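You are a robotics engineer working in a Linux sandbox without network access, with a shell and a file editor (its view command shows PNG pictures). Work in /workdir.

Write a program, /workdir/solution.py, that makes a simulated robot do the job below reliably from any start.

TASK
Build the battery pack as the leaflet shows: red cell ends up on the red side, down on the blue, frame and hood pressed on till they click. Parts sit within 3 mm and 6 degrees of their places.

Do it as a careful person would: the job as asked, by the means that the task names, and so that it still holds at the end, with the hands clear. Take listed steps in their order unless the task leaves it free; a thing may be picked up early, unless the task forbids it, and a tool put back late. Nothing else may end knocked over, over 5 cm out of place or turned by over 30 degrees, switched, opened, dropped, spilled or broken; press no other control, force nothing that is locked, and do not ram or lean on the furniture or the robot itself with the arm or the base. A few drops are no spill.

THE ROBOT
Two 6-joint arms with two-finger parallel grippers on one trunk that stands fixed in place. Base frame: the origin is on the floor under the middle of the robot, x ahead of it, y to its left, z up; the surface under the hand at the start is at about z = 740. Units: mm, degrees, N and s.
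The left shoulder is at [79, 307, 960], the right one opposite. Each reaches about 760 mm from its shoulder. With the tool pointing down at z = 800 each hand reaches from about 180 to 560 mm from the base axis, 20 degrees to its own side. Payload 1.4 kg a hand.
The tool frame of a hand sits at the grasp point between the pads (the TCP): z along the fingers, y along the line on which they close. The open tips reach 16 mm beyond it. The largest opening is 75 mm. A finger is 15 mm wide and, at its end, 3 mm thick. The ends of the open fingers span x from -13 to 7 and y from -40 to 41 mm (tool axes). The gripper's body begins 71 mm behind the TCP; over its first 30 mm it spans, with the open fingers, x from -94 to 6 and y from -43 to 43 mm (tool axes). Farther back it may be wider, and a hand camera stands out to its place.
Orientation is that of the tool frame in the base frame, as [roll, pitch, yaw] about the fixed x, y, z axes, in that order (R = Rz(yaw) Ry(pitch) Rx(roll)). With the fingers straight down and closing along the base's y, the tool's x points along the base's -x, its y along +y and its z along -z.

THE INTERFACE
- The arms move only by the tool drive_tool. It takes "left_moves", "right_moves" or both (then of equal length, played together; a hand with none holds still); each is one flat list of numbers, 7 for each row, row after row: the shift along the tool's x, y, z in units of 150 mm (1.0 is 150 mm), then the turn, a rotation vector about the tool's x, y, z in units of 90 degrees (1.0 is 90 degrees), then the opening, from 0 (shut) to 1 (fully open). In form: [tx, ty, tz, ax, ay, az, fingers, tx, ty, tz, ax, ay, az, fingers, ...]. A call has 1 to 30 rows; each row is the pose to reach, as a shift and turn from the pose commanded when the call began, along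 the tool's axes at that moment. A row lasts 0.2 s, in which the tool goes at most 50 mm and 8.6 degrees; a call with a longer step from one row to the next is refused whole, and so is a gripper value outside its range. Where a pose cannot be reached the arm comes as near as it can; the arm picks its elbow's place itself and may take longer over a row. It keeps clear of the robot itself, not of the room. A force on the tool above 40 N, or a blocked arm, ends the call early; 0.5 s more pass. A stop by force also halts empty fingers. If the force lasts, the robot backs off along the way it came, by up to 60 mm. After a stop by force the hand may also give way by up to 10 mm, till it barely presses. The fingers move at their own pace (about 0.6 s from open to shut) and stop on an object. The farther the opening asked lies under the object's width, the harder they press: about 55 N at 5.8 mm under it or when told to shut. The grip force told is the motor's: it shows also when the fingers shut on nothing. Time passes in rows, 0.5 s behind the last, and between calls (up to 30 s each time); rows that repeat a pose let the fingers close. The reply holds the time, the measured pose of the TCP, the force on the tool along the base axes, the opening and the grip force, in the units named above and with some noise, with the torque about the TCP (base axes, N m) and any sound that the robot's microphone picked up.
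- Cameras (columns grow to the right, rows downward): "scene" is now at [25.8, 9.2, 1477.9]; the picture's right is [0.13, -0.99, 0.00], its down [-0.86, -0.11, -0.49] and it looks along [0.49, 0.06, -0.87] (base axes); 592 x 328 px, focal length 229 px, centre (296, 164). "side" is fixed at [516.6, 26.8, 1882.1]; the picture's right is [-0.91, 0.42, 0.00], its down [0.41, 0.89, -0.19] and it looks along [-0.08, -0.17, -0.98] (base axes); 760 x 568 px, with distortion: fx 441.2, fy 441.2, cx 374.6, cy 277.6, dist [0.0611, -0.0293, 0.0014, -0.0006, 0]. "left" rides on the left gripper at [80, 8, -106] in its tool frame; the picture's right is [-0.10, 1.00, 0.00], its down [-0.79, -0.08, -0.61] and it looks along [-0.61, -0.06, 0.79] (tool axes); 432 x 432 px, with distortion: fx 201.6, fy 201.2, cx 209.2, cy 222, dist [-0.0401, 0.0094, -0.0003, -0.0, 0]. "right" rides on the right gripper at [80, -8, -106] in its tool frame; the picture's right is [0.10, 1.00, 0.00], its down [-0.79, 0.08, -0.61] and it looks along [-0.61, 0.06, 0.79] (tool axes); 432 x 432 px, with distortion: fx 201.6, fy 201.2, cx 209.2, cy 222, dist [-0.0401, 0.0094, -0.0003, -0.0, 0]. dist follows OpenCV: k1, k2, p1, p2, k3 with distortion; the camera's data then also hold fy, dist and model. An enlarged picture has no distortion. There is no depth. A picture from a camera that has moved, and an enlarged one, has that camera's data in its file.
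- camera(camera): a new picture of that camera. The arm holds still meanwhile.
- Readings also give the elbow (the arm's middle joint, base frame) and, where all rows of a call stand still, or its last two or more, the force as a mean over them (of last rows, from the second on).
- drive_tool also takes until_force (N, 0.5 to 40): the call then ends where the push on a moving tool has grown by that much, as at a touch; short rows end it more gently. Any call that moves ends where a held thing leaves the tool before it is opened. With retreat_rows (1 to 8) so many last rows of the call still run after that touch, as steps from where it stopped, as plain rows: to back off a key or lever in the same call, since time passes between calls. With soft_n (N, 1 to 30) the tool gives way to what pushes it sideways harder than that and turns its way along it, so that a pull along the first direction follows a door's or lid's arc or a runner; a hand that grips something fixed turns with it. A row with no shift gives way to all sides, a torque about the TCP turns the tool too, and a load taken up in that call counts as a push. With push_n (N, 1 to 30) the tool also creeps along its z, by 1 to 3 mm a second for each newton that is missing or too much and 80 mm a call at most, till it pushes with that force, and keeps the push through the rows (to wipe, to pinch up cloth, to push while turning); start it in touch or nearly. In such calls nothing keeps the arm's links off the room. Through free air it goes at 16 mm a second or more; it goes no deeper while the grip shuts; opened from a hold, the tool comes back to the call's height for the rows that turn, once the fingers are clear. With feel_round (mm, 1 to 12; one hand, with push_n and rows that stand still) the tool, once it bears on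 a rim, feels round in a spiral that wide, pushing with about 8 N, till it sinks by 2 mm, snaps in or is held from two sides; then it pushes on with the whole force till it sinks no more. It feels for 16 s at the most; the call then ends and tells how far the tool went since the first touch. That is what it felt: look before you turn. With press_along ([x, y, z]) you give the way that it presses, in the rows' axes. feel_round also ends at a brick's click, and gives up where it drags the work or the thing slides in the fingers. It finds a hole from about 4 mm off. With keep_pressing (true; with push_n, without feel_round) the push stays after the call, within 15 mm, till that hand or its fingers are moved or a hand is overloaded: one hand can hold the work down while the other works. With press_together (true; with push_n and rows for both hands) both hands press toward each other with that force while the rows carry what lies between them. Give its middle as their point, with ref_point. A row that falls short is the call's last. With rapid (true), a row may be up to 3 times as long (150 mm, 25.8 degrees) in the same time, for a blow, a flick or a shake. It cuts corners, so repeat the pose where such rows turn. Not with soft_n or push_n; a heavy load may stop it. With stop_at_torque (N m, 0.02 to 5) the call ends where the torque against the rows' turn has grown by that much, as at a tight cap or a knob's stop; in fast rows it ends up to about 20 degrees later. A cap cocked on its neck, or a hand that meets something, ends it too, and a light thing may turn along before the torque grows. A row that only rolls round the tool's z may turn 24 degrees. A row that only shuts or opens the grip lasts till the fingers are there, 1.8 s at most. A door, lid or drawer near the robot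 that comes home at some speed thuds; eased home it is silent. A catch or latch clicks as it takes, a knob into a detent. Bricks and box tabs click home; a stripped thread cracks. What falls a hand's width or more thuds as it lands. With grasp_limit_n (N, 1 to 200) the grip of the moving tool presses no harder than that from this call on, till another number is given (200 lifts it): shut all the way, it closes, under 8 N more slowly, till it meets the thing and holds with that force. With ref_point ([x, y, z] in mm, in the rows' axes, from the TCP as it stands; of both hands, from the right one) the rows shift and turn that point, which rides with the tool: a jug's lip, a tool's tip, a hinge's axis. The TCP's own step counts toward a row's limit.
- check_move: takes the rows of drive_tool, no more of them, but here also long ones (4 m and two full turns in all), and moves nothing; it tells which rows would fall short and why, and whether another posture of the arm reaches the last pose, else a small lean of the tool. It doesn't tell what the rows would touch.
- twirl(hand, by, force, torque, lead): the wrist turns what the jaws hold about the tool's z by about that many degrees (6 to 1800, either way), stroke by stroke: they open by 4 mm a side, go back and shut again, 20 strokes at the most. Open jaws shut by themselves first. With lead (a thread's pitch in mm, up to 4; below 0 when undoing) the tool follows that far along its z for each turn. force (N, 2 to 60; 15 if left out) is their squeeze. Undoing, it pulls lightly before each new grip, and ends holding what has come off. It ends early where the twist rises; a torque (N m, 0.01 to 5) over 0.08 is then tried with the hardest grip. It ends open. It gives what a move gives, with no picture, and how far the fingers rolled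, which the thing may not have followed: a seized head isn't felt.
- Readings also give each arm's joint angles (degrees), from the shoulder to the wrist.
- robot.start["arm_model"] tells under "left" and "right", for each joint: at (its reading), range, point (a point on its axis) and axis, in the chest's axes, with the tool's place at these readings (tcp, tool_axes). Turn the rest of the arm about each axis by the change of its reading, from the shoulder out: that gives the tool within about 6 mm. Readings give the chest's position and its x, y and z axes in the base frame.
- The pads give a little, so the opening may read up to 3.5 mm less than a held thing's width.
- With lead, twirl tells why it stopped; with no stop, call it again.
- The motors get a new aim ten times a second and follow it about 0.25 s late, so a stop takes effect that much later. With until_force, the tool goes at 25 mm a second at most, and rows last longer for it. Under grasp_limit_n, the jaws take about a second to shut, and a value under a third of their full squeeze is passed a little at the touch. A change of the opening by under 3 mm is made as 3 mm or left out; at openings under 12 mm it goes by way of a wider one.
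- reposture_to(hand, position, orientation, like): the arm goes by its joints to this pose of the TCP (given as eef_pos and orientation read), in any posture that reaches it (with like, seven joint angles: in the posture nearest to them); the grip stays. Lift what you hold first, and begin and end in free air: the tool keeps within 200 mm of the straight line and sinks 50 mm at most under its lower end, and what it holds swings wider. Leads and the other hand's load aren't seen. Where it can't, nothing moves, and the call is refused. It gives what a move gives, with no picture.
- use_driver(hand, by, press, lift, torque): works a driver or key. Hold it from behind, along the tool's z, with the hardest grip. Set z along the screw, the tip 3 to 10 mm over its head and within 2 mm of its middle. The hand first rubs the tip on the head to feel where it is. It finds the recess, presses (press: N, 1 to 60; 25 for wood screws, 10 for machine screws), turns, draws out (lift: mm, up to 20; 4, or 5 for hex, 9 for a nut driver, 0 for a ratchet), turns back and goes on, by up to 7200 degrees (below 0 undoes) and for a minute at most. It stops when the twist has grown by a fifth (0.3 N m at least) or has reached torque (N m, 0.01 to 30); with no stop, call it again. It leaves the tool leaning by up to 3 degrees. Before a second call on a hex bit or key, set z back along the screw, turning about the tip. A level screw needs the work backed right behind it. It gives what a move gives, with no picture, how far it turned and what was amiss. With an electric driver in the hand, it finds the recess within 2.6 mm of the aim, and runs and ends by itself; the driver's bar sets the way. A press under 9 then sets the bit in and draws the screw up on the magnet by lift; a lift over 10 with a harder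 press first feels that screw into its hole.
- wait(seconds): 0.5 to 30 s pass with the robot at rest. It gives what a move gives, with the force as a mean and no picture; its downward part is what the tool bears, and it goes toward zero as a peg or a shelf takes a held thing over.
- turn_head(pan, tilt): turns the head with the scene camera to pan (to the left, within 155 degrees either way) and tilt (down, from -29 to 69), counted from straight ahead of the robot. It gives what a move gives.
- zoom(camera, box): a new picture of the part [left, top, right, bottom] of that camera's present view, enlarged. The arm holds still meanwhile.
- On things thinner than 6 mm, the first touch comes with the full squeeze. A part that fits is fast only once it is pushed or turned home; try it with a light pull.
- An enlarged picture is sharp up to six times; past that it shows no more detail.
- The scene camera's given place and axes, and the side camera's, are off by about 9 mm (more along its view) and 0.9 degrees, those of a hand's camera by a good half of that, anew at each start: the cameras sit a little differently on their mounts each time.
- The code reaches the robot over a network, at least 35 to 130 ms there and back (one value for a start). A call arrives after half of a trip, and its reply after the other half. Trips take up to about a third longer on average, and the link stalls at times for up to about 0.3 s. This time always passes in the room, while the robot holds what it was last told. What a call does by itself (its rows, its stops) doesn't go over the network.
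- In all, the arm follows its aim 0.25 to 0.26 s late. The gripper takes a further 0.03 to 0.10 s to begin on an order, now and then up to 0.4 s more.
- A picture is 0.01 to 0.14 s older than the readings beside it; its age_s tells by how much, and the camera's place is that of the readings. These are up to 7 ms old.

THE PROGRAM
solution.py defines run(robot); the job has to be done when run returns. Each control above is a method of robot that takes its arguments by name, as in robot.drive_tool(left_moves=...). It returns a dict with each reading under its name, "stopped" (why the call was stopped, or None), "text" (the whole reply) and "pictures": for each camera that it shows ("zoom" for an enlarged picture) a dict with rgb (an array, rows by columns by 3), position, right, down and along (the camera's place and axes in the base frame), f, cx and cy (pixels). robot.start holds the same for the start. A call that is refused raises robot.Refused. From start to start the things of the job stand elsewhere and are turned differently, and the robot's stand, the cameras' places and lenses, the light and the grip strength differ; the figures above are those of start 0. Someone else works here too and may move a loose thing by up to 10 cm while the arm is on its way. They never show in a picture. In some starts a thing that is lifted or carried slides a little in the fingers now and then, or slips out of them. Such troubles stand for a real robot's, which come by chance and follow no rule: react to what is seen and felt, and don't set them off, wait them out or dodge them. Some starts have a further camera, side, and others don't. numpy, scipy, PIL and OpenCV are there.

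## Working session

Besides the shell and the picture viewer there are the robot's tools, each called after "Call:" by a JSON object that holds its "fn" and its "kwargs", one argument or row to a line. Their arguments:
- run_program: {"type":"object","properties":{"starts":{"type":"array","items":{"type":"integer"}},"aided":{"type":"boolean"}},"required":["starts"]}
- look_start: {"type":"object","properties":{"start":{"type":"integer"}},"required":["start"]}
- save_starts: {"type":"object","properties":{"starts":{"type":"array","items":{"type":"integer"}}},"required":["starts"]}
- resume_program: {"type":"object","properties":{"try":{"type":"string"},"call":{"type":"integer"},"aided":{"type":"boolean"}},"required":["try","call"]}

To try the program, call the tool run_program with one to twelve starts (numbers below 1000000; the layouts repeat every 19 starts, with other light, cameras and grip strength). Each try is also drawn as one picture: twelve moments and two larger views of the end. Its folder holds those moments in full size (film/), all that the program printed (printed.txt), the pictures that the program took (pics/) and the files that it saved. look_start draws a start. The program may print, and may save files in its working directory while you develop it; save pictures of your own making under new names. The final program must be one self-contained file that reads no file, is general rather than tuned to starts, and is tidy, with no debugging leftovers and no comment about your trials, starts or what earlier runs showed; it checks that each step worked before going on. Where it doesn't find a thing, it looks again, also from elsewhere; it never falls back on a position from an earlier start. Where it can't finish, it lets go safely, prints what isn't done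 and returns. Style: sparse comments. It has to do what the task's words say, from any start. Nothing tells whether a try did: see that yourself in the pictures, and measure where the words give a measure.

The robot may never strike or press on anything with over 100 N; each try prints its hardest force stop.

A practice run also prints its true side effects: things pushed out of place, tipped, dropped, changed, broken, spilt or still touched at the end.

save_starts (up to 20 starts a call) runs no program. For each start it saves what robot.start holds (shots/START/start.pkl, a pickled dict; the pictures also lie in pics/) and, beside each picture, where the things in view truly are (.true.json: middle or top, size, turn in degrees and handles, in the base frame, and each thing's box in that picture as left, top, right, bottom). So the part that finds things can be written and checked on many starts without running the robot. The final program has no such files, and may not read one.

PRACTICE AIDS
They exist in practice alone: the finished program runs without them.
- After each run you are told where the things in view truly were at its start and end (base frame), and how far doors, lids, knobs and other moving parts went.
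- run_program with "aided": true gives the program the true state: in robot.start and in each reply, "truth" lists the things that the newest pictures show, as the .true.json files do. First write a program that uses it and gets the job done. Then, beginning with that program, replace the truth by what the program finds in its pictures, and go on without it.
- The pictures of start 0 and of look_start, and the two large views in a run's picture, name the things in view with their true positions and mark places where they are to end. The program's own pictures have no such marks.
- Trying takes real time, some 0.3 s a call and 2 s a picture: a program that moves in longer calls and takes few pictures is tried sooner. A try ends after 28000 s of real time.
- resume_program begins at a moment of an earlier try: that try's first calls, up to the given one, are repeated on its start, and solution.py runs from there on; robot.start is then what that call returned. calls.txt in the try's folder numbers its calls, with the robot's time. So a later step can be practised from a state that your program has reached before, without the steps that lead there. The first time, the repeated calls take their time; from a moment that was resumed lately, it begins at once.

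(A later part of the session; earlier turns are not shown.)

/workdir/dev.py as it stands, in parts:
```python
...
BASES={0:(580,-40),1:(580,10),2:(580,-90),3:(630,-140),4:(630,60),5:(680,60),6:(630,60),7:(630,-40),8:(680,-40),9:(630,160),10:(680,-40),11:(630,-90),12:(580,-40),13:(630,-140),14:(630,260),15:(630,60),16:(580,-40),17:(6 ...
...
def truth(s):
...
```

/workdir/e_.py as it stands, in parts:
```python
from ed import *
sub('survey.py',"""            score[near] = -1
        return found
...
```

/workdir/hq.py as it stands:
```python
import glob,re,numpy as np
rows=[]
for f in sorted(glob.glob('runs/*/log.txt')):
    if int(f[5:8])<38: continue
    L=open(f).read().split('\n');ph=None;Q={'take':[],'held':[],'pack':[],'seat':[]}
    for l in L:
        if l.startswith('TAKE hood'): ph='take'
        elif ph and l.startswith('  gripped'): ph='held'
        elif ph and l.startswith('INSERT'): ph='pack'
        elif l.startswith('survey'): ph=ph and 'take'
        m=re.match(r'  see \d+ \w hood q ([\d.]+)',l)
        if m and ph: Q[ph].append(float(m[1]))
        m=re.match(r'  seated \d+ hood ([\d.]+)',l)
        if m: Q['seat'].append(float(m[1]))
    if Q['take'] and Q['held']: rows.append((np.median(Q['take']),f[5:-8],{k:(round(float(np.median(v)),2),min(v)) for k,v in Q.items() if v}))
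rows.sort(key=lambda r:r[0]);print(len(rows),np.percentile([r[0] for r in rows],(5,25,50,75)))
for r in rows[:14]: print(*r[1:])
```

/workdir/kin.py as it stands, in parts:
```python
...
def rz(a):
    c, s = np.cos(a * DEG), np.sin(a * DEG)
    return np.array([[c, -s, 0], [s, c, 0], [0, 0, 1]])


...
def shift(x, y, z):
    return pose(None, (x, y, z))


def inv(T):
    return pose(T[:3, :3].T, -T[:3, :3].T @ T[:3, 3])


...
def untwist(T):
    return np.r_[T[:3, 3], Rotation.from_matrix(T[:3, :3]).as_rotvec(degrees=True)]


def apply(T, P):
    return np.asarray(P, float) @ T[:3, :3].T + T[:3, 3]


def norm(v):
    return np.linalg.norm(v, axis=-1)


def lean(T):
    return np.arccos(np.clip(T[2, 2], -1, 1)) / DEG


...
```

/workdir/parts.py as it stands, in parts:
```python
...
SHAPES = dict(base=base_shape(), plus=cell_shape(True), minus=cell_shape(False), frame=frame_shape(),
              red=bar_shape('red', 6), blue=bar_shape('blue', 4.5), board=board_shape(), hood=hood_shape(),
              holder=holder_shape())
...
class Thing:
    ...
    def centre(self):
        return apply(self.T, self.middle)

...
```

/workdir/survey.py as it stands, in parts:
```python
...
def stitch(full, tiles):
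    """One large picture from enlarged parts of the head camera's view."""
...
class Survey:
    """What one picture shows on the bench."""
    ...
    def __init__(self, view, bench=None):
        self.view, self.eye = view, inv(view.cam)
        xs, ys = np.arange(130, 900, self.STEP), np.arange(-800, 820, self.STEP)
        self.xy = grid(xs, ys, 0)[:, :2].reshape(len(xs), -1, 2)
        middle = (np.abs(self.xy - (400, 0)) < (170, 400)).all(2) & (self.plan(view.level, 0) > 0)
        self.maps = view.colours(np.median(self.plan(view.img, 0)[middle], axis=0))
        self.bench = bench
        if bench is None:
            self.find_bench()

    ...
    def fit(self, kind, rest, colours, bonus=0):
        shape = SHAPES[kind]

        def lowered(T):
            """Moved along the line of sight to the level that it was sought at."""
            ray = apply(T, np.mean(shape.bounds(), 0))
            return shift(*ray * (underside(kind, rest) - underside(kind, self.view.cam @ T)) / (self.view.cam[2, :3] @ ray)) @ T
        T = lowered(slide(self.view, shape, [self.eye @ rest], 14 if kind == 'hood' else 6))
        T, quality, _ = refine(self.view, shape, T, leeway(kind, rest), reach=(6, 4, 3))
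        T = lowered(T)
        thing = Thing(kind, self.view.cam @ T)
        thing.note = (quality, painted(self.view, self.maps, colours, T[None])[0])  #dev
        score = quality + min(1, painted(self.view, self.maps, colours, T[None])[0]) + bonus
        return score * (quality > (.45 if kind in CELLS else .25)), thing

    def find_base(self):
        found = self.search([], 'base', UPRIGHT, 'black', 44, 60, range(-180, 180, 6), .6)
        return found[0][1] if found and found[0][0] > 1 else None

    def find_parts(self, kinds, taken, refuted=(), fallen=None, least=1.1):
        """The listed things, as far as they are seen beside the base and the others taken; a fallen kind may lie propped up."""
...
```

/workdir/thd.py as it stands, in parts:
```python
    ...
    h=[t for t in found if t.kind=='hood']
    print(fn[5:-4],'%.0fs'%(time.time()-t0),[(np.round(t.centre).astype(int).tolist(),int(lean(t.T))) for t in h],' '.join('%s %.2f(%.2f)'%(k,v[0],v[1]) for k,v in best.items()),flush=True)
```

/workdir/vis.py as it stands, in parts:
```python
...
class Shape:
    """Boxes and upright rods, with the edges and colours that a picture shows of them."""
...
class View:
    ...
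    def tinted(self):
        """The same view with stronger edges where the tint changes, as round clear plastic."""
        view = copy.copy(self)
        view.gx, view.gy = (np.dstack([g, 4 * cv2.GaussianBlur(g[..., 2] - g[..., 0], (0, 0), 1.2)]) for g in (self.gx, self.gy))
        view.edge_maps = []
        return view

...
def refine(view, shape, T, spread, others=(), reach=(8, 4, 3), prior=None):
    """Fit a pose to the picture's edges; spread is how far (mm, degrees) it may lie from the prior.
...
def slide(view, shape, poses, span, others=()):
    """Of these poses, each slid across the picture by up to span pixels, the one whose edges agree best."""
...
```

Call:
{"fn": "run_program", "kwargs": {
  "starts": [200,196,221,67,64,70,124,186,188,191,192,193]
}}

```text
start 200: the program ran to its end; ended at 927 s after 515 calls; force stops 0; side effects: none; picture: runs/065_start200/film.png
truly, at the start (base frame, mm): green pack cell middle [582.0, 251.0, 775.0], turned -121.0 degrees; green pack cell middle [750.0, 132.0, 775.0], turned -93.0 degrees; green pack cell middle [451.0, 7.0, 775.0], turned 155.0 degrees; green pack cell middle [506.0, 183.0, 779.0], turned -64.0 degrees; green pack cell middle [439.0, 206.0, 779.0], turned -64.0 degrees; green pack cell middle [462.0, 273.0, 779.0], turned -64.0 degrees; red bus bar middle [556.0, -474.0, 754.0], turned -166.0 degrees; blue bus bar middle [500.0, -395.0, 754.0], turned -14.0 degrees; green circuit board middle [559.0, -295.0, 749.0], turned -23.0 degrees; white spacer frame middle [511.0, -170.0, 749.0], turned -5.0 degrees; clear pack hood middle [710.0, -235.0, 773.0], turned -21.0 degrees; yellow cell holder middle [462.0, 217.0, 751.0], turned -64.0 degrees; thing middle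 [621.0, 565.0, 778.0], turned -90.0 degrees
truly, at the end (base frame, mm): green pack cell middle [667.0, -15.0, 789.0], turned -123.0 degrees; green pack cell middle [666.0, -66.0, 789.0], turned -110.0 degrees; green pack cell middle [666.0, -40.0, 789.0], turned 136.0 degrees; green pack cell middle [693.0, -66.0, 789.0], turned -99.0 degrees; green pack cell middle [693.0, -40.0, 789.0], turned -95.0 degrees; green pack cell middle [693.0, -15.0, 789.0], turned -96.0 degrees; red bus bar middle [666.0, -40.0, 838.0], turned -90.0 degrees; blue bus bar middle [693.0, -40.0, 838.0], turned -90.0 degrees; green circuit board middle [680.0, -40.0, 842.0], turned -89.0 degrees; white spacer frame middle [679.0, -40.0, 822.0], turned 90.0 degrees; clear pack hood middle [679.0, -40.0, 824.0], turned 90.0 degrees
The pack is built.

start 196: the program ran to its end; ended at 1006 s after 571 calls; force stops 0; side effects: none; picture: runs/065_start196/film.png
truly, at the start (base frame, mm): green pack cell middle [573.0, 174.0, 775.0], turned 70.0 degrees; green pack cell middle [441.0, 166.0, 775.0], turned 174.0 degrees; green pack cell middle [390.0, 401.0, 775.0], turned -165.0 degrees; green pack cell middle [544.0, 307.0, 779.0], turned -102.0 degrees; green pack cell middle [506.0, 366.0, 779.0], turned -102.0 degrees; green pack cell middle [565.0, 404.0, 779.0], turned -102.0 degrees; red bus bar middle [464.0, 36.0, 754.0], turned -171.0 degrees; blue bus bar middle [348.0, -388.0, 754.0], turned -91.0 degrees; green circuit board middle [630.0, -274.0, 749.0], turned -55.0 degrees; white spacer frame middle [507.0, -224.0, 749.0], turned 141.0 degrees; clear pack hood middle [759.0, -329.0, 773.0], turned 21.0 degrees; thing middle [569.0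, -545.0, 779.0], turned -90.0 degrees; yellow cell holder middle [530.0, 361.0, 751.0], turned -102.0 degrees
truly, at the end (base frame, mm): green pack cell middle [617.0, 60.0, 789.0], turned 73.0 degrees; green pack cell middle [616.0, 34.0, 789.0], turned 169.0 degrees; green pack cell middle [617.0, 86.0, 789.0], turned 156.0 degrees; green pack cell middle [642.0, 87.0, 789.0], turned -125.0 degrees; green pack cell middle [643.0, 35.0, 789.0], turned -131.0 degrees; green pack cell middle [643.0, 60.0, 789.0], turned -146.0 degrees; red bus bar middle [617.0, 61.0, 838.0], turned -90.0 degrees; blue bus bar middle [642.0, 61.0, 838.0], turned -90.0 degrees; green circuit board middle [629.0, 62.0, 842.0], turned -90.0 degrees; white spacer frame middle [629.0, 60.0, 822.0], turned 90.0 degrees; clear pack hood middle [629.0, 60.0, 824.0], turned 90.0 degrees
Setback: the hood is not where it was
The pack is built.

start 221: the program ran to its end; ended at 1042 s after 579 calls; force stops 0; side effects: none; picture: runs/065_start221/film.png
truly, at the start (base frame, mm): green pack cell middle [563.0, 60.0, 775.0], turned 19.0 degrees; green pack cell middle [483.0, -40.0, 775.0], turned 91.0 degrees; green pack cell middle [500.0, 65.0, 775.0], turned 178.0 degrees; green pack cell middle [484.0, 221.0, 779.0], turned -105.0 degrees; green pack cell middle [449.0, 282.0, 779.0], turned -105.0 degrees; green pack cell middle [510.0, 317.0, 779.0], turned -105.0 degrees; red bus bar middle [419.0, -493.0, 754.0], turned 51.0 degrees; blue bus bar middle [369.0, -95.0, 754.0], turned -14.0 degrees; green circuit board middle [398.0, -294.0, 749.0], turned 60.0 degrees; white spacer frame middle [552.0, -215.0, 749.0], turned 150.0 degrees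; clear pack hood middle [642.0, -390.0, 773.0], turned 73.0 degrees; yellow cell holder middle [473.0, 275.0, 751.0], turned -105.0 degrees; thing middle [521.0, 565.0, 778.0], turned -90.0 degrees; pack base middle [580.0, -40.0, 781.0], turned -90.0 degrees; thing middle [627.0, 565.0, 778.0], turned -90.0 degrees
truly, at the end (base frame, mm): green pack cell middle [567.0, -41.0, 789.0], turned 9.0 degrees; green pack cell middle [567.0, -66.0, 789.0], turned 79.0 degrees; green pack cell middle [567.0, -14.0, 789.0], turned 178.0 degrees; green pack cell middle [593.0, -14.0, 789.0], turned -157.0 degrees; green pack cell middle [593.0, -67.0, 789.0], turned -134.0 degrees; green pack cell middle [593.0, -41.0, 789.0], turned -145.0 degrees; red bus bar middle [567.0, -41.0, 838.0], turned -91.0 degrees; blue bus bar middle [593.0, -41.0, 838.0], turned -90.0 degrees; green circuit board middle [581.0, -40.0, 842.0], turned -90.0 degrees; white spacer frame middle [580.0, -40.0, 822.0], turned 90.0 degrees; clear pack hood middle [580.0, -40.0, 824.0], turned 89.0 degrees
Setback: the left arm was stopped
The pack is built.

start 67: the program ran to its end; ended at 1018 s after 600 calls; force stops 0; side effects: none; picture: runs/065_start67/film.png
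truly, at the start (base frame, mm): green pack cell middle [582.0, 251.0, 775.0], turned -121.0 degrees; green pack cell middle [750.0, 132.0, 775.0], turned -93.0 degrees; green pack cell middle [451.0, 7.0, 775.0], turned 155.0 degrees; green pack cell middle [506.0, 183.0, 779.0], turned -64.0 degrees; green pack cell middle [439.0, 206.0, 779.0], turned -64.0 degrees; green pack cell middle [462.0, 273.0, 779.0], turned -64.0 degrees; red bus bar middle [556.0, -474.0, 754.0], turned -166.0 degrees; blue bus bar middle [500.0, -395.0, 754.0], turned -14.0 degrees; green circuit board middle [559.0, -295.0, 749.0], turned -23.0 degrees; white spacer frame middle [511.0, -170.0, 749.0], turned -5.0 degrees; clear pack hood middle [710.0, -235.0, 773.0], turned -21.0 degrees; yellow cell holder middle [462.0, 217.0, 751.0], turned -64.0 degrees; thing middle [621.0, 565.0, 778.0], turned -90.0 degrees
truly, at the end (base frame, mm): green pack cell middle [667.0, -66.0, 789.0], turned -108.0 degrees; green pack cell middle [667.0, -14.0, 789.0], turned -115.0 degrees; green pack cell middle [667.0, -40.0, 789.0], turned 136.0 degrees; green pack cell middle [693.0, -67.0, 789.0], turned -100.0 degrees; green pack cell middle [693.0, -40.0, 789.0], turned -96.0 degrees; green pack cell middle [693.0, -14.0, 789.0], turned -95.0 degrees; red bus bar middle [667.0, -40.0, 838.0], turned -90.0 degrees; blue bus bar middle [693.0, -40.0, 838.0], turned -90.0 degrees; green circuit board middle [680.0, -40.0, 842.0], turned -90.0 degrees; white spacer frame middle [680.0, -40.0, 822.0], turned 90.0 degrees; clear pack hood middle [680.0, -40.0, 824.0], turned 90.0 degrees
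Setback: the hood is not where it was
The pack is built.

start 64: the program ran to its end; ended at 999 s after 539 calls; force stops 0; side effects: none; picture: runs/065_start64/film.png
truly, at the start (base frame, mm): green pack cell middle [486.0, 36.0, 775.0], turned 20.0 degrees; green pack cell middle [431.0, 24.0, 775.0], turned 10.0 degrees; green pack cell middle [564.0, 316.0, 775.0], turned 80.0 degrees; green pack cell middle [623.0, 168.0, 779.0], turned -58.0 degrees; green pack cell middle [554.0, 183.0, 779.0], turned -58.0 degrees; green pack cell middle [570.0, 252.0, 779.0], turned -58.0 degrees; red bus bar middle [519.0, -330.0, 754.0], turned 56.0 degrees; blue bus bar middle [433.0, -454.0, 754.0], turned 179.0 degrees; green circuit board middle [471.0, -101.0, 749.0], turned -126.0 degrees; white spacer frame middle [572.0, -203.0, 749.0], turned -5.0 degrees; clear pack hood middle [777.0, -327.0, 773.0], turned 22.0 degrees; yellow cell holder middle [575.0, 196.0, 751.0], turned -58.0 degrees; pack base middle [630.0, -40.0, 781.0], turned -90.0 degrees; thing middle [569.0, -645.0, 779.0], turned -90.0 degrees
truly, at the end (base frame, mm): green pack cell middle [616.0, -14.0, 789.0], turned 11.0 degrees; green pack cell middle [617.0, -67.0, 789.0], turned -12.0 degrees; green pack cell middle [617.0, -40.0, 789.0], turned 40.0 degrees; green pack cell middle [643.0, -15.0, 789.0], turned -101.0 degrees; green pack cell middle [643.0, -66.0, 789.0], turned -79.0 degrees; green pack cell middle [642.0, -40.0, 789.0], turned -101.0 degrees; red bus bar middle [617.0, -41.0, 838.0], turned -90.0 degrees; blue bus bar middle [643.0, -41.0, 838.0], turned -90.0 degrees; green circuit board middle [630.0, -41.0, 842.0], turned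 -90.0 degrees; white spacer frame middle [630.0, -41.0, 822.0], turned 90.0 degrees; clear pack hood middle [630.0, -41.0, 824.0], turned 90.0 degrees
Setback: the left arm was stopped
The pack is built.

start 70: the program ran to its end; ended at 847 s after 460 calls; force stops 0; side effects: none; picture: runs/065_start70/film.png
truly, at the start (base frame, mm): green pack cell middle [629.0, 63.0, 775.0], turned -51.0 degrees; green pack cell middle [489.0, 49.0, 775.0], turned -92.0 degrees; green pack cell middle [595.0, 12.0, 775.0], turned 7.0 degrees; green pack cell middle [521.0, 113.0, 779.0], turned -83.0 degrees; green pack cell middle [466.0, 156.0, 779.0], turned -83.0 degrees; green pack cell middle [510.0, 212.0, 779.0], turned -83.0 degrees; red bus bar middle [507.0, -421.0, 754.0], turned 54.0 degrees; blue bus bar middle [647.0, -311.0, 754.0], turned -69.0 degrees; green circuit board middle [482.0, -96.0, 749.0], turned -117.0 degrees; white spacer frame middle [333.0, -116.0, 749.0], turned 115.0 degrees; clear pack hood middle [331.0, -307.0, 773.0], turned 85.0 degrees; thing middle [571.0, 465.0, 778.0], turned -90.0 degrees; yellow cell holder middle [490.0, 159.0, 751.0], turned -83.0 degrees; thing middle [571.0, 675.0, 778.0], turned -90.0 degrees; pack base middle [630.0, -140.0, 781.0], turned -90.0 degrees; thing middle [677.0, 465.0, 778.0], turned -90.0 degrees
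truly, at the end (base frame, mm): green pack cell middle [617.0, -114.0, 789.0], turned -58.0 degrees; green pack cell middle [617.0, -140.0, 789.0], turned -124.0 degrees; green pack cell middle [617.0, -166.0, 789.0], turned -12.0 degrees; green pack cell middle [644.0, -166.0, 789.0], turned -114.0 degrees; green pack cell middle [643.0, -140.0, 789.0], turned -124.0 degrees; green pack cell middle [643.0, -114.0, 789.0], turned -114.0 degrees; red bus bar middle [617.0, -140.0, 838.0], turned -90.0 degrees; blue bus bar middle [643.0, -140.0, 838.0], turned -90.0 degrees; green circuit board middle [631.0, -140.0, 842.0], turned -90.0 degrees; white spacer frame middle [630.0, -140.0, 822.0], turned 90.0 degrees; clear pack hood middle [630.0, -140.0, 824.0], turned 91.0 degrees
The pack is built.

start 124: the program ran to its end; ended at 951 s after 539 calls; force stops 0; side effects: none; picture: runs/065_start124/film.png
truly, at the start (base frame, mm): green pack cell middle [582.0, 251.0, 775.0], turned -121.0 degrees; green pack cell middle [750.0, 132.0, 775.0], turned -93.0 degrees; green pack cell middle [451.0, 7.0, 775.0], turned 155.0 degrees; green pack cell middle [506.0, 183.0, 779.0], turned -64.0 degrees; green pack cell middle [439.0, 206.0, 779.0], turned -64.0 degrees; green pack cell middle [462.0, 273.0, 779.0], turned -64.0 degrees; red bus bar middle [556.0, -474.0, 754.0], turned -166.0 degrees; blue bus bar middle [500.0, -395.0, 754.0], turned -14.0 degrees; green circuit board middle [559.0, -295.0, 749.0], turned -23.0 degrees; white spacer frame middle [511.0, -170.0, 749.0], turned -5.0 degrees; clear pack hood middle [710.0, -235.0, 773.0], turned -21.0 degrees; yellow cell holder middle [462.0, 217.0, 751.0], turned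 -64.0 degrees; thing middle [621.0, 565.0, 778.0], turned -90.0 degrees
truly, at the end (base frame, mm): green pack cell middle [666.0, -67.0, 789.0], turned -108.0 degrees; green pack cell middle [666.0, -15.0, 789.0], turned -113.0 degrees; green pack cell middle [666.0, -41.0, 789.0], turned 136.0 degrees; green pack cell middle [693.0, -67.0, 789.0], turned -102.0 degrees; green pack cell middle [693.0, -41.0, 789.0], turned -102.0 degrees; green pack cell middle [693.0, -15.0, 789.0], turned -95.0 degrees; red bus bar middle [666.0, -41.0, 838.0], turned -90.0 degrees; blue bus bar middle [692.0, -40.0, 838.0], turned -90.0 degrees; green circuit board middle [680.0, -41.0, 842.0], turned -90.0 degrees; white spacer frame middle [679.0, -41.0, 822.0], turned 90.0 degrees; clear pack hood middle [679.0, -41.0, 824.0], turned 90.0 degrees
Setback: the hood is not where it was
The pack is built.

start 186: the program ran to its end; ended at 859 s after 491 calls; force stops 0; side effects: none; picture: runs/065_start186/film.png
truly, at the start (base frame, mm): green pack cell middle [671.0, 223.0, 775.0], turned -95.0 degrees; green pack cell middle [615.0, 351.0, 775.0], turned -135.0 degrees; green pack cell middle [359.0, 362.0, 775.0], turned 93.0 degrees; green pack cell middle [526.0, 289.0, 779.0], turned -98.0 degrees; green pack cell middle [483.0, 345.0, 779.0], turned -98.0 degrees; green pack cell middle [540.0, 388.0, 779.0], turned -98.0 degrees; red bus bar middle [414.0, -347.0, 754.0], turned -61.0 degrees; blue bus bar middle [394.0, -82.0, 754.0], turned -5.0 degrees; green circuit board middle [489.0, 135.0, 749.0], turned -141.0 degrees; white spacer frame middle [535.0, -107.0, 749.0], turned -142.0 degrees; clear pack hood middle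 [553.0, -250.0, 773.0], turned -48.0 degrees; thing middle [569.0, -545.0, 779.0], turned -90.0 degrees; yellow cell holder middle [508.0, 342.0, 751.0], turned -98.0 degrees
truly, at the end (base frame, mm): green pack cell middle [617.0, 34.0, 789.0], turned -102.0 degrees; green pack cell middle [617.0, 60.0, 789.0], turned -165.0 degrees; green pack cell middle [618.0, 86.0, 789.0], turned 33.0 degrees; green pack cell middle [643.0, 34.0, 789.0], turned -124.0 degrees; green pack cell middle [644.0, 85.0, 789.0], turned -123.0 degrees; green pack cell middle [643.0, 59.0, 789.0], turned -146.0 degrees; red bus bar middle [617.0, 59.0, 838.0], turned -90.0 degrees; blue bus bar middle [643.0, 59.0, 838.0], turned -90.0 degrees; green circuit board middle [631.0, 59.0, 842.0], turned -90.0 degrees; white spacer frame middle [630.0, 60.0, 822.0], turned -90.0 degrees; clear pack hood middle [630.0, 60.0, 824.0], turned 90.0 degrees
The pack is built.

start 188: the program ran to its end; ended at 845 s after 474 calls; force stops 0; side effects: none; picture: runs/065_start188/film.png
truly, at the start (base frame, mm): green pack cell middle [520.0, 97.0, 775.0], turned -70.0 degrees; green pack cell middle [518.0, 197.0, 775.0], turned -157.0 degrees; green pack cell middle [540.0, -17.0, 775.0], turned -53.0 degrees; green pack cell middle [582.0, 299.0, 779.0], turned -75.0 degrees; green pack cell middle [521.0, 334.0, 779.0], turned -75.0 degrees; green pack cell middle [556.0, 395.0, 779.0], turned -75.0 degrees; red bus bar middle [404.0, -360.0, 754.0], turned -142.0 degrees; blue bus bar middle [495.0, -65.0, 754.0], turned 9.0 degrees; green circuit board middle [437.0, 41.0, 749.0], turned -104.0 degrees; white spacer frame middle [416.0, -208.0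, 749.0], turned -7.0 degrees; clear pack hood middle [652.0, -211.0, 773.0], turned -111.0 degrees; yellow cell holder middle [545.0, 341.0, 751.0], turned -75.0 degrees; thing middle [571.0, 665.0, 778.0], turned -90.0 degrees
truly, at the end (base frame, mm): green pack cell middle [616.0, 61.0, 789.0], turned -69.0 degrees; green pack cell middle [617.0, 34.0, 789.0], turned -175.0 degrees; green pack cell middle [616.0, 86.0, 789.0], turned -43.0 degrees; green pack cell middle [643.0, 35.0, 789.0], turned -96.0 degrees; green pack cell middle [642.0, 61.0, 789.0], turned -95.0 degrees; green pack cell middle [642.0, 86.0, 789.0], turned -104.0 degrees; red bus bar middle [616.0, 61.0, 838.0], turned -90.0 degrees; blue bus bar middle [642.0, 61.0, 838.0], turned -90.0 degrees; green circuit board middle [628.0, 61.0, 842.0], turned -90.0 degrees; white spacer frame middle [629.0, 60.0, 822.0], turned 90.0 degrees; clear pack hood middle [629.0, 60.0, 824.0], turned 90.0 degrees
The pack is built.

start 191: the program ran to its end; ended at 787 s after 447 calls; force stops 0; side effects: none; picture: runs/065_start191/film.png
truly, at the start (base frame, mm): green pack cell middle [473.0, 95.0, 775.0], turned -139.0 degrees; green pack cell middle [627.0, 187.0, 775.0], turned -171.0 degrees; green pack cell middle [333.0, -35.0, 775.0], turned 83.0 degrees; green pack cell middle [441.0, 266.0, 779.0], turned -70.0 degrees; green pack cell middle [377.0, 296.0, 779.0], turned -70.0 degrees; green pack cell middle [407.0, 360.0, 779.0], turned -70.0 degrees; red bus bar middle [471.0, -81.0, 754.0], turned -29.0 degrees; blue bus bar middle [641.0, -379.0, 754.0], turned 163.0 degrees; green circuit board middle [579.0, -251.0, 749.0], turned -173.0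 degrees; white spacer frame middle [264.0, -144.0, 749.0], turned 89.0 degrees; clear pack hood middle [449.0, -201.0, 773.0], turned 154.0 degrees; yellow cell holder middle [401.0, 304.0, 751.0], turned -70.0 degrees; pack base middle [580.0, 10.0, 781.0], turned -90.0 degrees; thing middle [519.0, -595.0, 779.0], turned -90.0 degrees
truly, at the end (base frame, mm): green pack cell middle [567.0, 10.0, 789.0], turned -140.0 degrees; green pack cell middle [567.0, -16.0, 789.0], turned 169.0 degrees; green pack cell middle [567.0, 36.0, 789.0], turned 103.0 degrees; green pack cell middle [593.0, 10.0, 789.0], turned -91.0 degrees; green pack cell middle [593.0, 36.0, 789.0], turned -101.0 degrees; green pack cell middle [592.0, -16.0, 789.0], turned -101.0 degrees; red bus bar middle [566.0, 10.0, 838.0], turned -90.0 degrees; blue bus bar middle [593.0, 10.0, 838.0], turned -90.0 degrees; green circuit board middle [580.0, 10.0, 842.0], turned -90.0 degrees; white spacer frame middle [580.0, 10.0, 822.0], turned 90.0 degrees; clear pack hood middle [580.0, 10.0, 824.0], turned 90.0 degrees
The pack is built.

start 192: the program ran to its end; ended at 919 s after 498 calls; force stops 0; side effects: none; picture: runs/065_start192/film.png
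truly, at the start (base frame, mm): green pack cell middle [457.0, 298.0, 775.0], turned -2.0 degrees; green pack cell middle [441.0, 24.0, 775.0], turned 162.0 degrees; green pack cell middle [647.0, 108.0, 775.0], turned -110.0 degrees; green pack cell middle [485.0, 140.0, 779.0], turned -90.0 degrees; green pack cell middle [435.0, 190.0, 779.0], turned -90.0 degrees; green pack cell middle [485.0, 240.0, 779.0], turned -90.0 degrees; red bus bar middle [444.0, -323.0, 754.0], turned -161.0 degrees; blue bus bar middle [453.0, -153.0, 754.0], turned 105.0 degrees; green circuit board middle [355.0, -200.0, 749.0], turned 82.0 degrees; white spacer frame middle [495.0, -516.0, 749.0], turned 145.0 degrees; clear pack hood middle [224.0, -263.0, 773.0], turned 104.0 degrees; thing middle [521.0, 515.0, 778.0], turned -90.0 degrees; yellow cell holder middle [460.0, 190.0, 751.0], turned -90.0 degrees; pack base middle [580.0, -90.0, 781.0], turned -90.0 degrees; thing middle [627.0, 515.0, 778.0], turned -90.0 degrees; thing middle [521.0, 725.0, 778.0], turned -90.0 degrees
truly, at the end (base frame, mm): green pack cell middle [567.0, -63.0, 789.0], turned -42.0 degrees; green pack cell middle [567.0, -89.0, 789.0], turned 143.0 degrees; green pack cell middle [567.0, -115.0, 789.0], turned -130.0 degrees; green pack cell middle [594.0, -89.0, 789.0], turned -105.0 degrees; green pack cell middle [594.0, -116.0, 789.0], turned -124.0 degrees; green pack cell middle [593.0, -64.0, 789.0], turned -144.0 degrees; red bus bar middle [567.0, -89.0, 838.0], turned -90.0 degrees; blue bus bar middle [593.0, -90.0, 838.0], turned -90.0 degrees; green circuit board middle [580.0, -89.0, 842.0], turned -90.0 degrees; white spacer frame middle [580.0, -89.0, 822.0], turned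 -90.0 degrees; clear pack hood middle [580.0, -89.0, 824.0], turned 89.0 degrees
The pack is built.

start 193: the program ran to its end; ended at 886 s after 499 calls; force stops 0; side effects: none; picture: runs/065_start193/film.png
truly, at the start (base frame, mm): green pack cell middle [499.0, 214.0, 775.0], turned 6.0 degrees; green pack cell middle [372.0, -6.0, 775.0], turned -160.0 degrees; green pack cell middle [476.0, -236.0, 775.0], turned -111.0 degrees; green pack cell middle [592.0, 28.0, 779.0], turned -115.0 degrees; green pack cell middle [568.0, 95.0, 779.0], turned -115.0 degrees; green pack cell middle [634.0, 119.0, 779.0], turned -115.0 degrees; red bus bar middle [412.0, -177.0, 754.0], turned -172.0 degrees; blue bus bar middle [553.0, -192.0, 754.0], turned -72.0 degrees; green circuit board middle [499.0, -58.0, 749.0], turned -93.0 degrees; white spacer frame middle [509.0, -333.0, 749.0], turned -179.0 degrees; clear pack hood middle [475.0, -476.0, 773.0], turned 87.0 degrees; thing middle [571.0, 465.0, 778.0], turned -90.0 degrees; pack base middle [630.0, -140.0, 781.0], turned -90.0 degrees; thing middle [571.0, 675.0, 778.0], turned -90.0 degrees; thing middle [677.0, 465.0, 778.0], turned -90.0 degrees
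truly, at the end (base frame, mm): green pack cell middle [617.0, -115.0, 789.0], turned -24.0 degrees; green pack cell middle [617.0, -140.0, 789.0], turned -178.0 degrees; green pack cell middle [617.0, -166.0, 789.0], turned -111.0 degrees; green pack cell middle [643.0, -140.0, 789.0], turned -149.0 degrees; green pack cell middle [643.0, -166.0, 789.0], turned -145.0 degrees; green pack cell middle [643.0, -114.0, 789.0], turned -134.0 degrees; red bus bar middle [617.0, -141.0, 838.0], turned -90.0 degrees; blue bus bar middle [644.0, -141.0, 838.0], turned -90.0 degrees; green circuit board middle [630.0, -141.0, 842.0], turned -90.0 degrees; white spacer frame middle [630.0, -140.0, 822.0], turned -90.0 degrees; clear pack hood middle [630.0, -140.0, 824.0], turned 89.0 degrees
Setback: the right arm was stopped
The pack is built.
```

```bash
cd /workdir; for s in 196 67 124; do echo == $s; grep "^survey" runs/065_start$s/log.txt | head -1 | cut -c1-90;  ./lg 065_start$s | grep -v "servo\|distrust" | grep -B8 -A6 "TROUBLE" | cut -c1-130; done; python3 hq.py | head -8
```

```text
== 196
survey [('holder', [539, 336, 752], 0), ('hood', [777, -355, 773], 89), ('red', [475, 14, 
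 gripped 2.60 2.50
 truth 1 []
survey [('holder', [540, 360, 752], 0), ('hood', [519, -303, 773], 89)]
 handle 279 [0.7473496597060952, 0.0008349996773294459]
 see 280 r hood q 0.71 moved [3.63 1.76 -1.31 -0.97 -0.24 0.2 ]
TAKE hood right final q [-10.07 57.65 65.22 56.65 1.67 81.84] cost 4.83 [787.0]
 see 281 r hood q 0.06 moved [9.59 1.61 6.85 -2.17 0.32 -0.64]
 see 282 r hood q 0.25 moved [-3.06 -3.3 25.99 1.22 -4.62 -0.94]
TROUBLE the hood is not where it was [793.1] 
 truth 2 []
survey [('holder', [539, 360, 752], 0), ('hood', [573, -241, 773], 89)]
 handle 283 [0.52, 0.20835180924081736]
 see 284 l hood q 0.69 moved [2.58 -4.35 3.68 1.32 -1.31 -0.91]
TAKE hood right final q [-5.69 70.14 42.68 67.03 -7.4 89.12] cost 10.09 [837.1]
 see 285 r hood q 0.75 moved [5.74 -0.99 0.45 -2.17 -0.83 -0.3 ]
== 67
survey [('holder', [464, 224, 751], 0), ('hood', [718, -231, 773], 89), ('board', [566, -2
 see 311 r hood q 0.76 moved [-1.54 -0.93 -0.3 -0.19 0.18 0.88]
 see 312 r hood q 0.76 moved [0.91 1.16 0.05 -0.64 0.71 -0.97]
 see 313 r hood q 0.77 moved [-0.14 0.13 0.48 0.64 0.07 0.06]
 gripped 13.60 10.60
 truth 1 []
survey [('holder', [464, 220, 751], 0), ('hood', [527, -259, 773], 89)]
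 handle 314 [0.52, 0.04878371499071154]
 see 315 r hood q 0.08 moved [-2.09 9.31 -11.19 -2.32 -2.46 0.33]
TROUBLE the hood is not where it was [846.9] 
 truth 2 []
survey [('holder', [464, 220, 751], 0), ('hood', [429, -251, 773], 89)]
 handle 316 [0.52, 0.0030563934528580667]
 see 317 r hood q 0.78 moved [6.71 -0.3 0.42 -1.8 -0.31 0.53]
TAKE hood right final q [-5.64 43.7 91.35 47.45 -3.94 59.41] cost 3.55 [887.5]
 see 318 r hood q 0.81 moved [2.73 -4.14 2.65 0.21 -0.11 0.5 ]
== 124
survey [('holder', [465, 223, 751], 0), ('hood', [724, -237, 773], 89), ('board', [572, -2
 see 270 r hood q 0.76 moved [0.59 -0.2 0.04 0.22 0.15 0.51]
 see 271 r hood q 0.78 moved [-0.75 -0.43 -0.11 0.08 0.15 0.26]
 see 272 r hood q 0.82 moved [-0.15 0.02 -0.56 0.27 0.11 0.42]
 gripped 13.20 10.60
 truth 1 []
survey [('holder', [463, 219, 751], 0), ('hood', [529, -258, 773], 89)]
 handle 273 [0.52, 0.006300437615868041]
 see 274 r hood q 0.26 moved [28.02 10.14 19.01 -0.67 -4.76 -0.93]
TROUBLE the hood is not where it was [772.9] 
 truth 2 []
survey [('holder', [463, 219, 751], 0), ('hood', [486, -200, 773], 89)]
 handle 275 [0.8037423114034747, 6.6666666222222235e-09]
 see 276 r hood q 0.78 moved [6.29 -0.41 -0.91 -1.22 0.17 0.66]
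TAKE hood right final q [1.21 53.97 71.95 55.94 -3.9 67.42] cost 3.86 [810.5]
 see 277 r hood q 0.81 moved [1.58 -3.6 2.15 0.16 0.17 0.1 ]
86 [0.56    0.63125 0.66    0.7    ]
043_start97 {'take': (0.4, 0.3), 'held': (0.76, 0.76)}
053_start124 {'take': (0.41, 0.16), 'held': (0.69, 0.69), 'pack': (0.71, 0.64), 'seat': (0.65, 0.65)}
064_start200 {'take': (0.5, 0.27), 'held': (0.4, 0.36), 'pack': (0.63, 0.55), 'seat': (0.61, 0.6)}
064_start196 {'take': (0.52, 0.41), 'held': (0.53, 0.53), 'pack': (0.59, 0.51), 'seat': (0.62, 0.62)}
038_start67 {'take': (0.56, 0.44), 'held': (0.47, 0.47), 'pack': (0.62, 0.49), 'seat': (0.61, 0.59)}
064_start221 {'take': (0.56, 0.53), 'held': (0.49, 0.49), 'pack': (0.69, 0.64), 'seat': (0.69, 0.69)}
038_start64 {'take': (0.59, 0.53), 'held': (0.65, 0.65), 'pack': (0.7, 0.63), 'seat': (0.71, 0.69)}
```

```bash
cd /workdir && cat > hc.py <<'E'
import glob,pickle,sys,collections
from dev import *
def load(f):
    d=pickle.load(open(f,'rb'));c=d['cam']
    v=View(dict(rgb=d['rgb'],f=d['f'],cx=d['centre'][0]+.5,cy=d['centre'][1]+.5,right=c[:3,0],down=c[:3,1],along=c[:3,2],position=c[:3,3]))
    o=[]
    for b,r,at in d['others']:
        s=Shape();s.boxes,s.rods=b,r;o.append((s,at))
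    return d,v,o
def fit(v,T,doubt,o):
    S=SHAPES['hood'];T=inv(v.cam)@T;m=apply(T,(0,0,49));px=v.f/norm(m)
    poses=[shift(*m/norm(m)*k)@T for k in np.linspace(-doubt,doubt,3)*.7] if doubt>5 else [T]
    return refine(v,S,slide(v,S,poses,doubt*px,o),np.r_[[max(doubt,3)]*3,[2.5]*3],o,(9,6,4,3) if doubt>5 else (6,4,3))
if __name__=='__main__':
    R=collections.defaultdict(list);rng=np.random.default_rng(0)
    for run in sorted(glob.glob('runs/065_*')):
        r=collections.defaultdict(list)
        for f in sorted(glob.glob(run+'/h/*'))[::2]:
            d,v,o=load(f);t=v.tinted()
            a,b=fit(v,d['T'],d['doubt'],o),fit(t,d['T'],d['doubt'],o)
            ang=rng.uniform(0,360);W=shift(*rz(ang)@(45,0,0))@d['T']
            row=[a[1],b[1],fit(v,W,16,o)[1],fit(t,W,16,o)[1],*untwist(inv(a[0])@b[0])]
            r[d['how']].append(row);R[d['how']].append(row)
        print(run[5:],{k:np.median(x,0)[:2].round(2).tolist() for k,x in r.items()},flush=True)
    for k,x in R.items():
        x=np.array(x);print(k,len(x),'true p5',np.percentile(x[:,:2],5,axis=0),'false p50',np.median(x[:,2:4],0),'p95',np.percentile(x[:,2:4],95,axis=0),'diff',np.median(x[:,4:],0),np.percentile(abs(x[:,4:]),90,axis=0))
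E
python3 hc.py; for s in 200 196 221 67 64 70 124 186 188 191 192 193; do ./lg 065_start$s 'INSERT hood' | grep "inserted\|seated\|sunk" | tr '\n' ' ' | cut -c1-250; echo; done
```

```text
065_start124 {'loose': [0.64, 0.79], 'held': [0.45, 0.82], 'watch': [0.66, 0.69], 'seat': [0.67, 0.71]}
065_start186 {'loose': [0.59, 0.7], 'held': [0.58, 0.68], 'watch': [0.59, 0.64], 'seat': [0.62, 0.61]}
065_start188 {'loose': [0.7, 0.74], 'held': [0.63, 0.72], 'watch': [0.6, 0.63], 'seat': [0.63, 0.64]}
065_start191 {'loose': [0.67, 0.78], 'held': [0.67, 0.77], 'seat': [0.71, 0.71]}
065_start192 {'loose': [0.71, 0.78], 'held': [0.7, 0.76], 'watch': [0.57, 0.65], 'seat': [0.58, 0.63]}
065_start193 {'loose': [0.61, 0.79], 'held': [0.61, 0.79], 'watch': [0.74, 0.75], 'seat': [0.75, 0.73]}
065_start196 {'loose': [0.55, 0.74], 'held': [0.69, 0.75], 'seat': [0.64, 0.65]}
065_start200 {'loose': [0.46, 0.78], 'held': [0.39, 0.78], 'watch': [0.59, 0.62], 'seat': [0.57, 0.66]}
065_start221 {'loose': [0.61, 0.74], 'held': [0.66, 0.71], 'seat': [0.7, 0.7]}
065_start64 {'loose': [0.64, 0.77], 'held': [0.66, 0.8], 'watch': [0.66, 0.68], 'seat': [0.7, 0.67]}
065_start67 {'loose': [0.65, 0.76], 'held': [0.56, 0.8], 'watch': [0.59, 0.63], 'seat': [0.59, 0.66]}
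065_start70 {'loose': [0.61, 0.76], 'held': [0.67, 0.7], 'seat': [0.65, 0.66]}
loose 92 true p5 [0.41 0.51] false p50 [0.2  0.24] p95 [0.42 0.43] diff [-0.12  0.1  -0.01 -0.    0.02 -0.02] [1.04 0.67 0.46 0.43 0.65 0.79]
held 36 true p5 [0.51 0.62] false p50 [0.39 0.42] p95 [0.55 0.59] diff [-0.02  0.    0.02 -0.   -0.03 -0.  ] [0.66 0.49 0.7  0.23 0.65 0.88]
watch 55 true p5 [0.55 0.6 ] false p50 [0.27 0.3 ] p95 [0.51 0.54] diff [ 0.15 -0.12 -0.03 -0.03 -0.06 -0.01] [0.31 0.54 0.26 0.27 0.31 0.2 ]
seat 12 true p5 [0.58 0.62] false p50 [0.25 0.25] p95 [0.32 0.31] diff [-0.01 -0.08  0.04 -0.02 -0.01  0.03] [0.27 0.24 0.16 0.1  0.15 0.14]
 sunk -2.28  inserted [-1.23 -0.21 -2. 0.05 0.2 0.19] [0.2 0. -0.4]  seated 282 hood 0.63 [-0.35 0.94 2.27 -0.05 -0.07 0.2 ]  seated 288 hood 0.66 [-0.2 0.79 1.29 -0.26 0.04 0.16] 

 sunk -1.46  inserted [-1.74 0.53 -0.46 0.08 0.62 -0.24] [-0.8 -1.1 -0.6]  seated 326 hood 0.65 [0.81 -0.82 1.03 -0.93 -0.19 -0.64]  seated 331 hood 0.64 [1.34 2.58 -1.26 0.41 -0.17 0.55] 

 sunk -1.88  inserted [0.17 -0.7 0.02 -0.37 0.14 -0.21] [0. -0.6 -0.2]  seated 295 hood 0.70 [0.01 0.57 2.14 -0.16 -0.23 -1.01]  seated 300 hood 0.70 [0.9 -1.83 -0.07 -0.11 -0.41 -1.12] 

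 sunk -1.92  inserted [0.3 -0.53 -0.46 -0.17 -0.39 0.08] [-1.8 -1. 0.1]  seated 347 hood 0.64 [0.21 0.49 1.73 -0.07 -0.28 0.12]  seated 352 hood 0.66 [0.26 0.4 0.9 -0.34 -0.28 0.16] 

 sunk -1.78  inserted [0.29 0.1 -0.1 -0.14 0.24 -0.04] [-1. -0.6 -0.6]  seated 279 hood 0.69 [0.02 -0.18 1.45 -0.21 -0.14 -0.12]  seated 284 hood 0.67 [0.83 -0.33 0.55 -0.39 -0.52 -0.03] 

 sunk -0.93  inserted [-1.14 -0.32 -0.31 0.07 0.47 0. ] [-0.5 -0.6 -0.3]  seated 264 hood 0.66 [-0.1 0.43 1.73 0.08 -0.08 -0.2 ]  seated 269 hood 0.67 [0.72 -0.02 0.23 -0.05 -0.03 0.58] 

 sunk -1.09  inserted [-0.57 -0.16 -4.27 -0.13 0.06 0.12] [1.1 -0.3 -0.9]  seated 307 hood 0.70 [-0.18 -0.11 1.7 -0.09 -0.28 0.18]  seated 313 hood 0.71 [0.37 -0.13 0.51 -0.1 -0.22 0.22] 

 sunk -0.40  inserted [-0.28 0.99 0.54 0.15 0.12 0.04] [-1.8 -0.2 -0.5]  seated 278 hood 0.61 [1.8 2.02 0.32 0.68 -0.44 0.1 ]  seated 284 hood 0.61 [1.36 1.74 -0.63 0.7 -0.34 0.39] 

 sunk -2.02  inserted [0.09 1.33 -0.23 0.3 0.12 0.2 ] [0.5 1. -1. ]  seated 272 hood 0.65 [0.87 2.14 0.48 0.77 -0.26 0.29]  seated 277 hood 0.64 [0.86 1.92 -0.21 0.71 -0.45 0.1 ] 

 sunk -2.67  inserted [-0.3 -0.56 0.78 0. 0.11 -0.27] [-0.5 -0.6 -0.7]  seated 261 hood 0.71 [0.03 0.47 1.48 -0.15 -0.26 -0.68]  seated 266 hood 0.70 [0.63 -0.33 -0.08 -0.16 -0.19 -0.32] 

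 sunk -1.06  inserted [0.63 0.55 1.38 -0.03 -0.1 -0.16] [1. 0.1 -1.3]  seated 289 hood 0.64 [0.31 0.59 1.55 -0.02 0.06 -0.22]  seated 294 hood 0.63 [1.27 -1.76 -0.58 0.13 -0.21 -0.88] 

 sunk -3.84  inserted [-0.04 -0.86 0.56 -0.3 0.2 -0.74] [-1.1 -0.2 0.1]  seated 307 hood 0.75 [0.87 -0.81 0.8 -0.18 -0.44 -1.11]  seated 312 hood 0.73 [1.27 -1.12 -0.41 -0.43 -0.26 -1.03] 
```

```bash
cd /workdir && mkdir -p old/v065 && cp kin.py vis.py parts.py survey.py plan.py arm.py eyes.py job.py old/v065/; cat runs/065_*/log.txt | grep "see .* hood q" | awk '{print $6}' | sort -n | head -24 | tr '\n' ' '; echo; python3 - <<'E'
s=open('survey.py').read()
s=s.replace('''        shape = SHAPES[kind]

        def lowered''','''        shape, view = SHAPES[kind], self.tinted if kind == 'hood' else self.view

        def lowered''')
s=s.replace('''        T = lowered(slide(self.view, shape, [self.eye @ rest], 14 if kind == 'hood' else 6))
        T, quality, _ = refine(self.view, shape, T,''','''        T = lowered(slide(view, shape, [self.eye @ rest], 14 if kind == 'hood' else 6))
        T, quality, _ = refine(view, shape, T,''')
s=s.replace("        self.view, self.eye = view, inv(view.cam)\n","        self.view, self.tinted, self.eye = view, view.tinted(), inv(view.cam)\n")
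open('survey.py','w').write(s)
E
cat > hs.py <<'E'
# hs.py files : hood candidates plain / tinted
from survey import *
from dev import *
for fn in sys.argv[1:]:
    S=Survey(View(stitch(*pickle.load(open(fn,'rb'))[:2])));b=S.find_base();txt=''
    if 'survey0' in fn: H=[t for t in truth(int(fn.split('start')[1].split('/')[0])) if t.kind=='hood'][0];B=np.array(BASES[int(fn.split('start')[1].split('/')[0])%19])-b.T[:2,3]
    for S.tinted in (S.view,S.tinted):
        found=S.find_parts(['hood','holder'],[b] if b else []);best={}
        for s,t in S.all:
            if t.kind=='hood':
                k='up' if lean(t.T)<20 else 'TIP' if lean(t.T)>120 else 'ly' if abs(t.T[2,0])>.7 else 'end'
                best[k]=max(best.get(k,(0,0,0)),(s,*t.note))
        h=[t for t in found if t.kind=='hood']
        o=sorted(best.items(),key=lambda c:-c[1][0])[:2]
        txt+=' | '+' '.join('%s %.2f(%.2f)'%(k,v[0],v[1]) for k,v in o)
        if h and 'survey0' in fn: txt+=' e%.0f a%.0f'%(norm(h[0].centre[:2]+B-H.centre[:2]),np.degrees(np.arccos(np.clip(h[0].T[:3,2]@H.T[:3,2],-1,1))))
        elif h: txt+=' %s'%np.round(h[0].centre).astype(int)
        else: txt+=' NONE'
    print(fn[5:-4].replace('_start','/').replace('/survey',':'),txt,flush=True)
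E
(timeout 570 python3 hs.py runs/065_*/survey0.pkl runs/063_*/survey0.pkl > /tmp/a.txt 2>&1 &); timeout 570 python3 hs.py runs/064_*/survey0.pkl runs/053_*/survey0.pkl > /tmp/b.txt 2>&1; sleep 5; cat /tmp/a.txt /tmp/b.txt
```

```text
0.06 0.08 0.25 0.26 0.47 0.47 0.49 0.54 0.57 0.59 0.60 0.60 0.60 0.60 0.60 0.60 0.60 0.60 0.61 0.61 0.61 0.61 0.61 0.62 
065/124:0  | ly 1.32(0.49) end 1.21(0.40) e6 a0 | ly 1.59(0.76) end 1.40(0.60) e6 a1
065/186:0  | ly 1.37(0.43) end 1.13(0.25) e11 a0 | ly 1.56(0.62) end 1.20(0.33) e11 a0
065/188:0  | ly 1.42(0.60) TIP 1.10(0.36) e49 a1 | ly 1.58(0.76) TIP 1.26(0.65) e49 a1
065/191:0  | ly 1.50(0.68) end 1.18(0.39) e4 a1 | ly 1.57(0.74) end 1.22(0.43) e4 a1
065/192:0  | ly 1.20(0.47) TIP 0.82(0.28) e4 a1 | ly 1.30(0.57) TIP 0.83(0.30) e4 a0
065/193:0  | ly 1.60(0.70) end 1.07(0.28) e7 a1 | ly 1.67(0.76) end 1.08(0.29) e7 a1
065/196:0  | ly 1.34(0.45) TIP 1.13(0.46) e7 a0 | ly 1.61(0.72) TIP 1.13(0.46) e8 a1
065/200:0  | ly 1.36(0.55) end 1.15(0.40) e5 a0 | ly 1.57(0.77) end 1.26(0.51) e5 a1
065/221:0  | ly 1.42(0.51) end 1.15(0.25) e13 a1 | ly 1.48(0.58) end 1.18(0.30) e13 a1
065/64:0  | ly 1.59(0.69) TIP 1.11(0.32) e7 a1 | ly 1.63(0.73) TIP 1.12(0.34) e8 a1
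065/67:0  | ly 1.42(0.64) end 1.25(0.52) e3 a0 | ly 1.56(0.78) end 1.33(0.59) e3 a0
065/70:0  | ly 1.63(0.73) end 1.09(0.27) e5 a0 | ly 1.67(0.78) end 1.10(0.28) e5 a0
063/156:0  | ly 1.52(0.60) up 0.00(0.14) e6 a1 | ly 1.66(0.73) end 1.09(0.30) e6 a1
063/160:0  | ly 1.54(0.62) up 0.00(0.17) e1 a0 | ly 1.67(0.75) TIP 1.08(0.34) e1 a0
063/164:0  | ly 1.44(0.65) TIP 1.26(0.54) e5 a1 | ly 1.45(0.66) TIP 1.27(0.55) e5 a1
063/166:0  | ly 1.56(0.64) end 1.09(0.26) e2 a0 | ly 1.64(0.73) end 1.13(0.30) e2 a0
063/168:0  | ly 1.62(0.72) end 1.13(0.30) e9 a0 | ly 1.68(0.77) end 1.12(0.30) e9 a0
063/169:0  | ly 1.53(0.70) TIP 1.29(0.59) e50 a0 | ly 1.57(0.74) TIP 1.33(0.62) e50 a0
063/170:0  | ly 1.55(0.71) end 1.27(0.50) e5 a0 | ly 1.61(0.78) end 1.34(0.58) e5 a0
063/171:0  | ly 1.66(0.75) TIP 1.14(0.32) e6 a1 | ly 1.70(0.80) TIP 1.08(0.27) e6 a1
063/179:0  | ly 1.64(0.72) TIP 1.17(0.40) e1 a0 | ly 1.70(0.78) TIP 1.16(0.39) e1 a0
063/183:0  | ly 1.23(0.36) TIP 0.89(0.28) e1 a0 | ly 1.39(0.63) TIP 1.05(0.42) e1 a1
063/185:0  | ly 1.56(0.63) end 1.10(0.25) e4 a0 | ly 1.65(0.72) end 1.15(0.30) e4 a0
063/296:0  | ly 1.51(0.67) end 1.12(0.27) e1 a0 | ly 1.59(0.76) end 1.10(0.33) e0 a0
064/190:0  | ly 1.67(0.76) TIP 1.14(0.33) e9 a1 | ly 1.69(0.78) end 1.14(0.29) e9 a0
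064/194:0  | ly 1.51(0.59) TIP 1.03(0.25) e8 a1 | ly 1.61(0.68) end 1.17(0.31) e8 a1
064/196:0  | ly 1.25(0.42) TIP 0.85(0.28) e8 a0 | ly 1.53(0.69) end 0.98(0.26) e8 a1
064/197:0  | ly 1.30(0.45) TIP 0.92(0.30) e12 a1 | ly 1.39(0.53) end 1.09(0.32) e12 a1
064/200:0  | ly 1.36(0.55) end 1.15(0.40) e5 a0 | ly 1.58(0.77) end 1.27(0.51) e5 a1
064/202:0  | ly 1.66(0.76) TIP 1.24(0.47) e4 a0 | ly 1.68(0.77) TIP 1.24(0.47) e4 a0
064/204:0  | ly 1.56(0.65) end 1.10(0.25) e11 a1 | ly 1.66(0.74) end 1.15(0.31) e11 a2
064/206:0  | ly 1.62(0.74) TIP 1.11(0.31) e6 a1 | ly 1.66(0.78) end 1.12(0.34) e6 a1
064/208:0  | ly 1.61(0.78) end 1.19(0.46) e5 a1 | ly 1.61(0.78) end 1.19(0.46) e5 a1
064/209:0  | ly 1.41(0.54) end 1.19(0.37) e15 a2 | ly 1.40(0.53) end 1.20(0.38) e17 a0
064/213:0  | ly 1.63(0.70) TIP 1.08(0.29) e2 a0 | ly 1.68(0.75) end 1.09(0.30) e2 a0
064/221:0  | ly 1.43(0.52) end 1.16(0.26) e13 a1 | ly 1.48(0.58) TIP 1.19(0.45) e13 a0
053/120:0  | ly 1.69(0.78) TIP 1.14(0.35) e9 a1 | ly 1.70(0.79) TIP 1.15(0.35) e8 a1
053/121:0  | ly 1.56(0.66) TIP 1.10(0.33) e2 a0 | ly 1.65(0.75) end 1.12(0.34) e2 a0
053/122:0  | ly 1.44(0.53) TIP 1.11(0.35) e10 a1 | ly 1.45(0.55) TIP 1.12(0.36) e10 a0
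053/123:0  | ly 1.52(0.70) TIP 1.21(0.59) e2 a0 | ly 1.57(0.76) TIP 1.28(0.66) e2 a0
053/124:0  | ly 1.36(0.53) end 1.27(0.47) e6 a0 | ly 1.59(0.75) end 1.40(0.61) e6 a1
053/126:0  | ly 1.26(0.37) TIP 0.91(0.27) e4 a0 | ly 1.40(0.62) TIP 1.08(0.43) e3 a1
053/127:0  | ly 1.53(0.63) TIP 1.04(0.26) e2 a0 | ly 1.56(0.66) TIP 1.08(0.29) e2 a0
053/128:0  | ly 1.51(0.61) end 1.03(0.25) e5 a1 | ly 1.61(0.71) end 1.11(0.29) e5 a1
053/129:0  | ly 1.53(0.59) end 0.99(0.26) e10 a2 | ly 1.63(0.69) end 1.12(0.27) e10 a2
053/130:0  | ly 1.62(0.71) TIP 1.13(0.31) e5 a2 | ly 1.68(0.78) end 1.13(0.29) e5 a1
053/131:0  | ly 1.41(0.61) TIP 1.08(0.34) e51 a0 | ly 1.56(0.77) TIP 1.26(0.66) e51 a0
053/163:0  | ly 1.36(0.49) end 1.12(0.28) e13 a1 | ly 1.38(0.52) end 1.16(0.33) e13 a1
```

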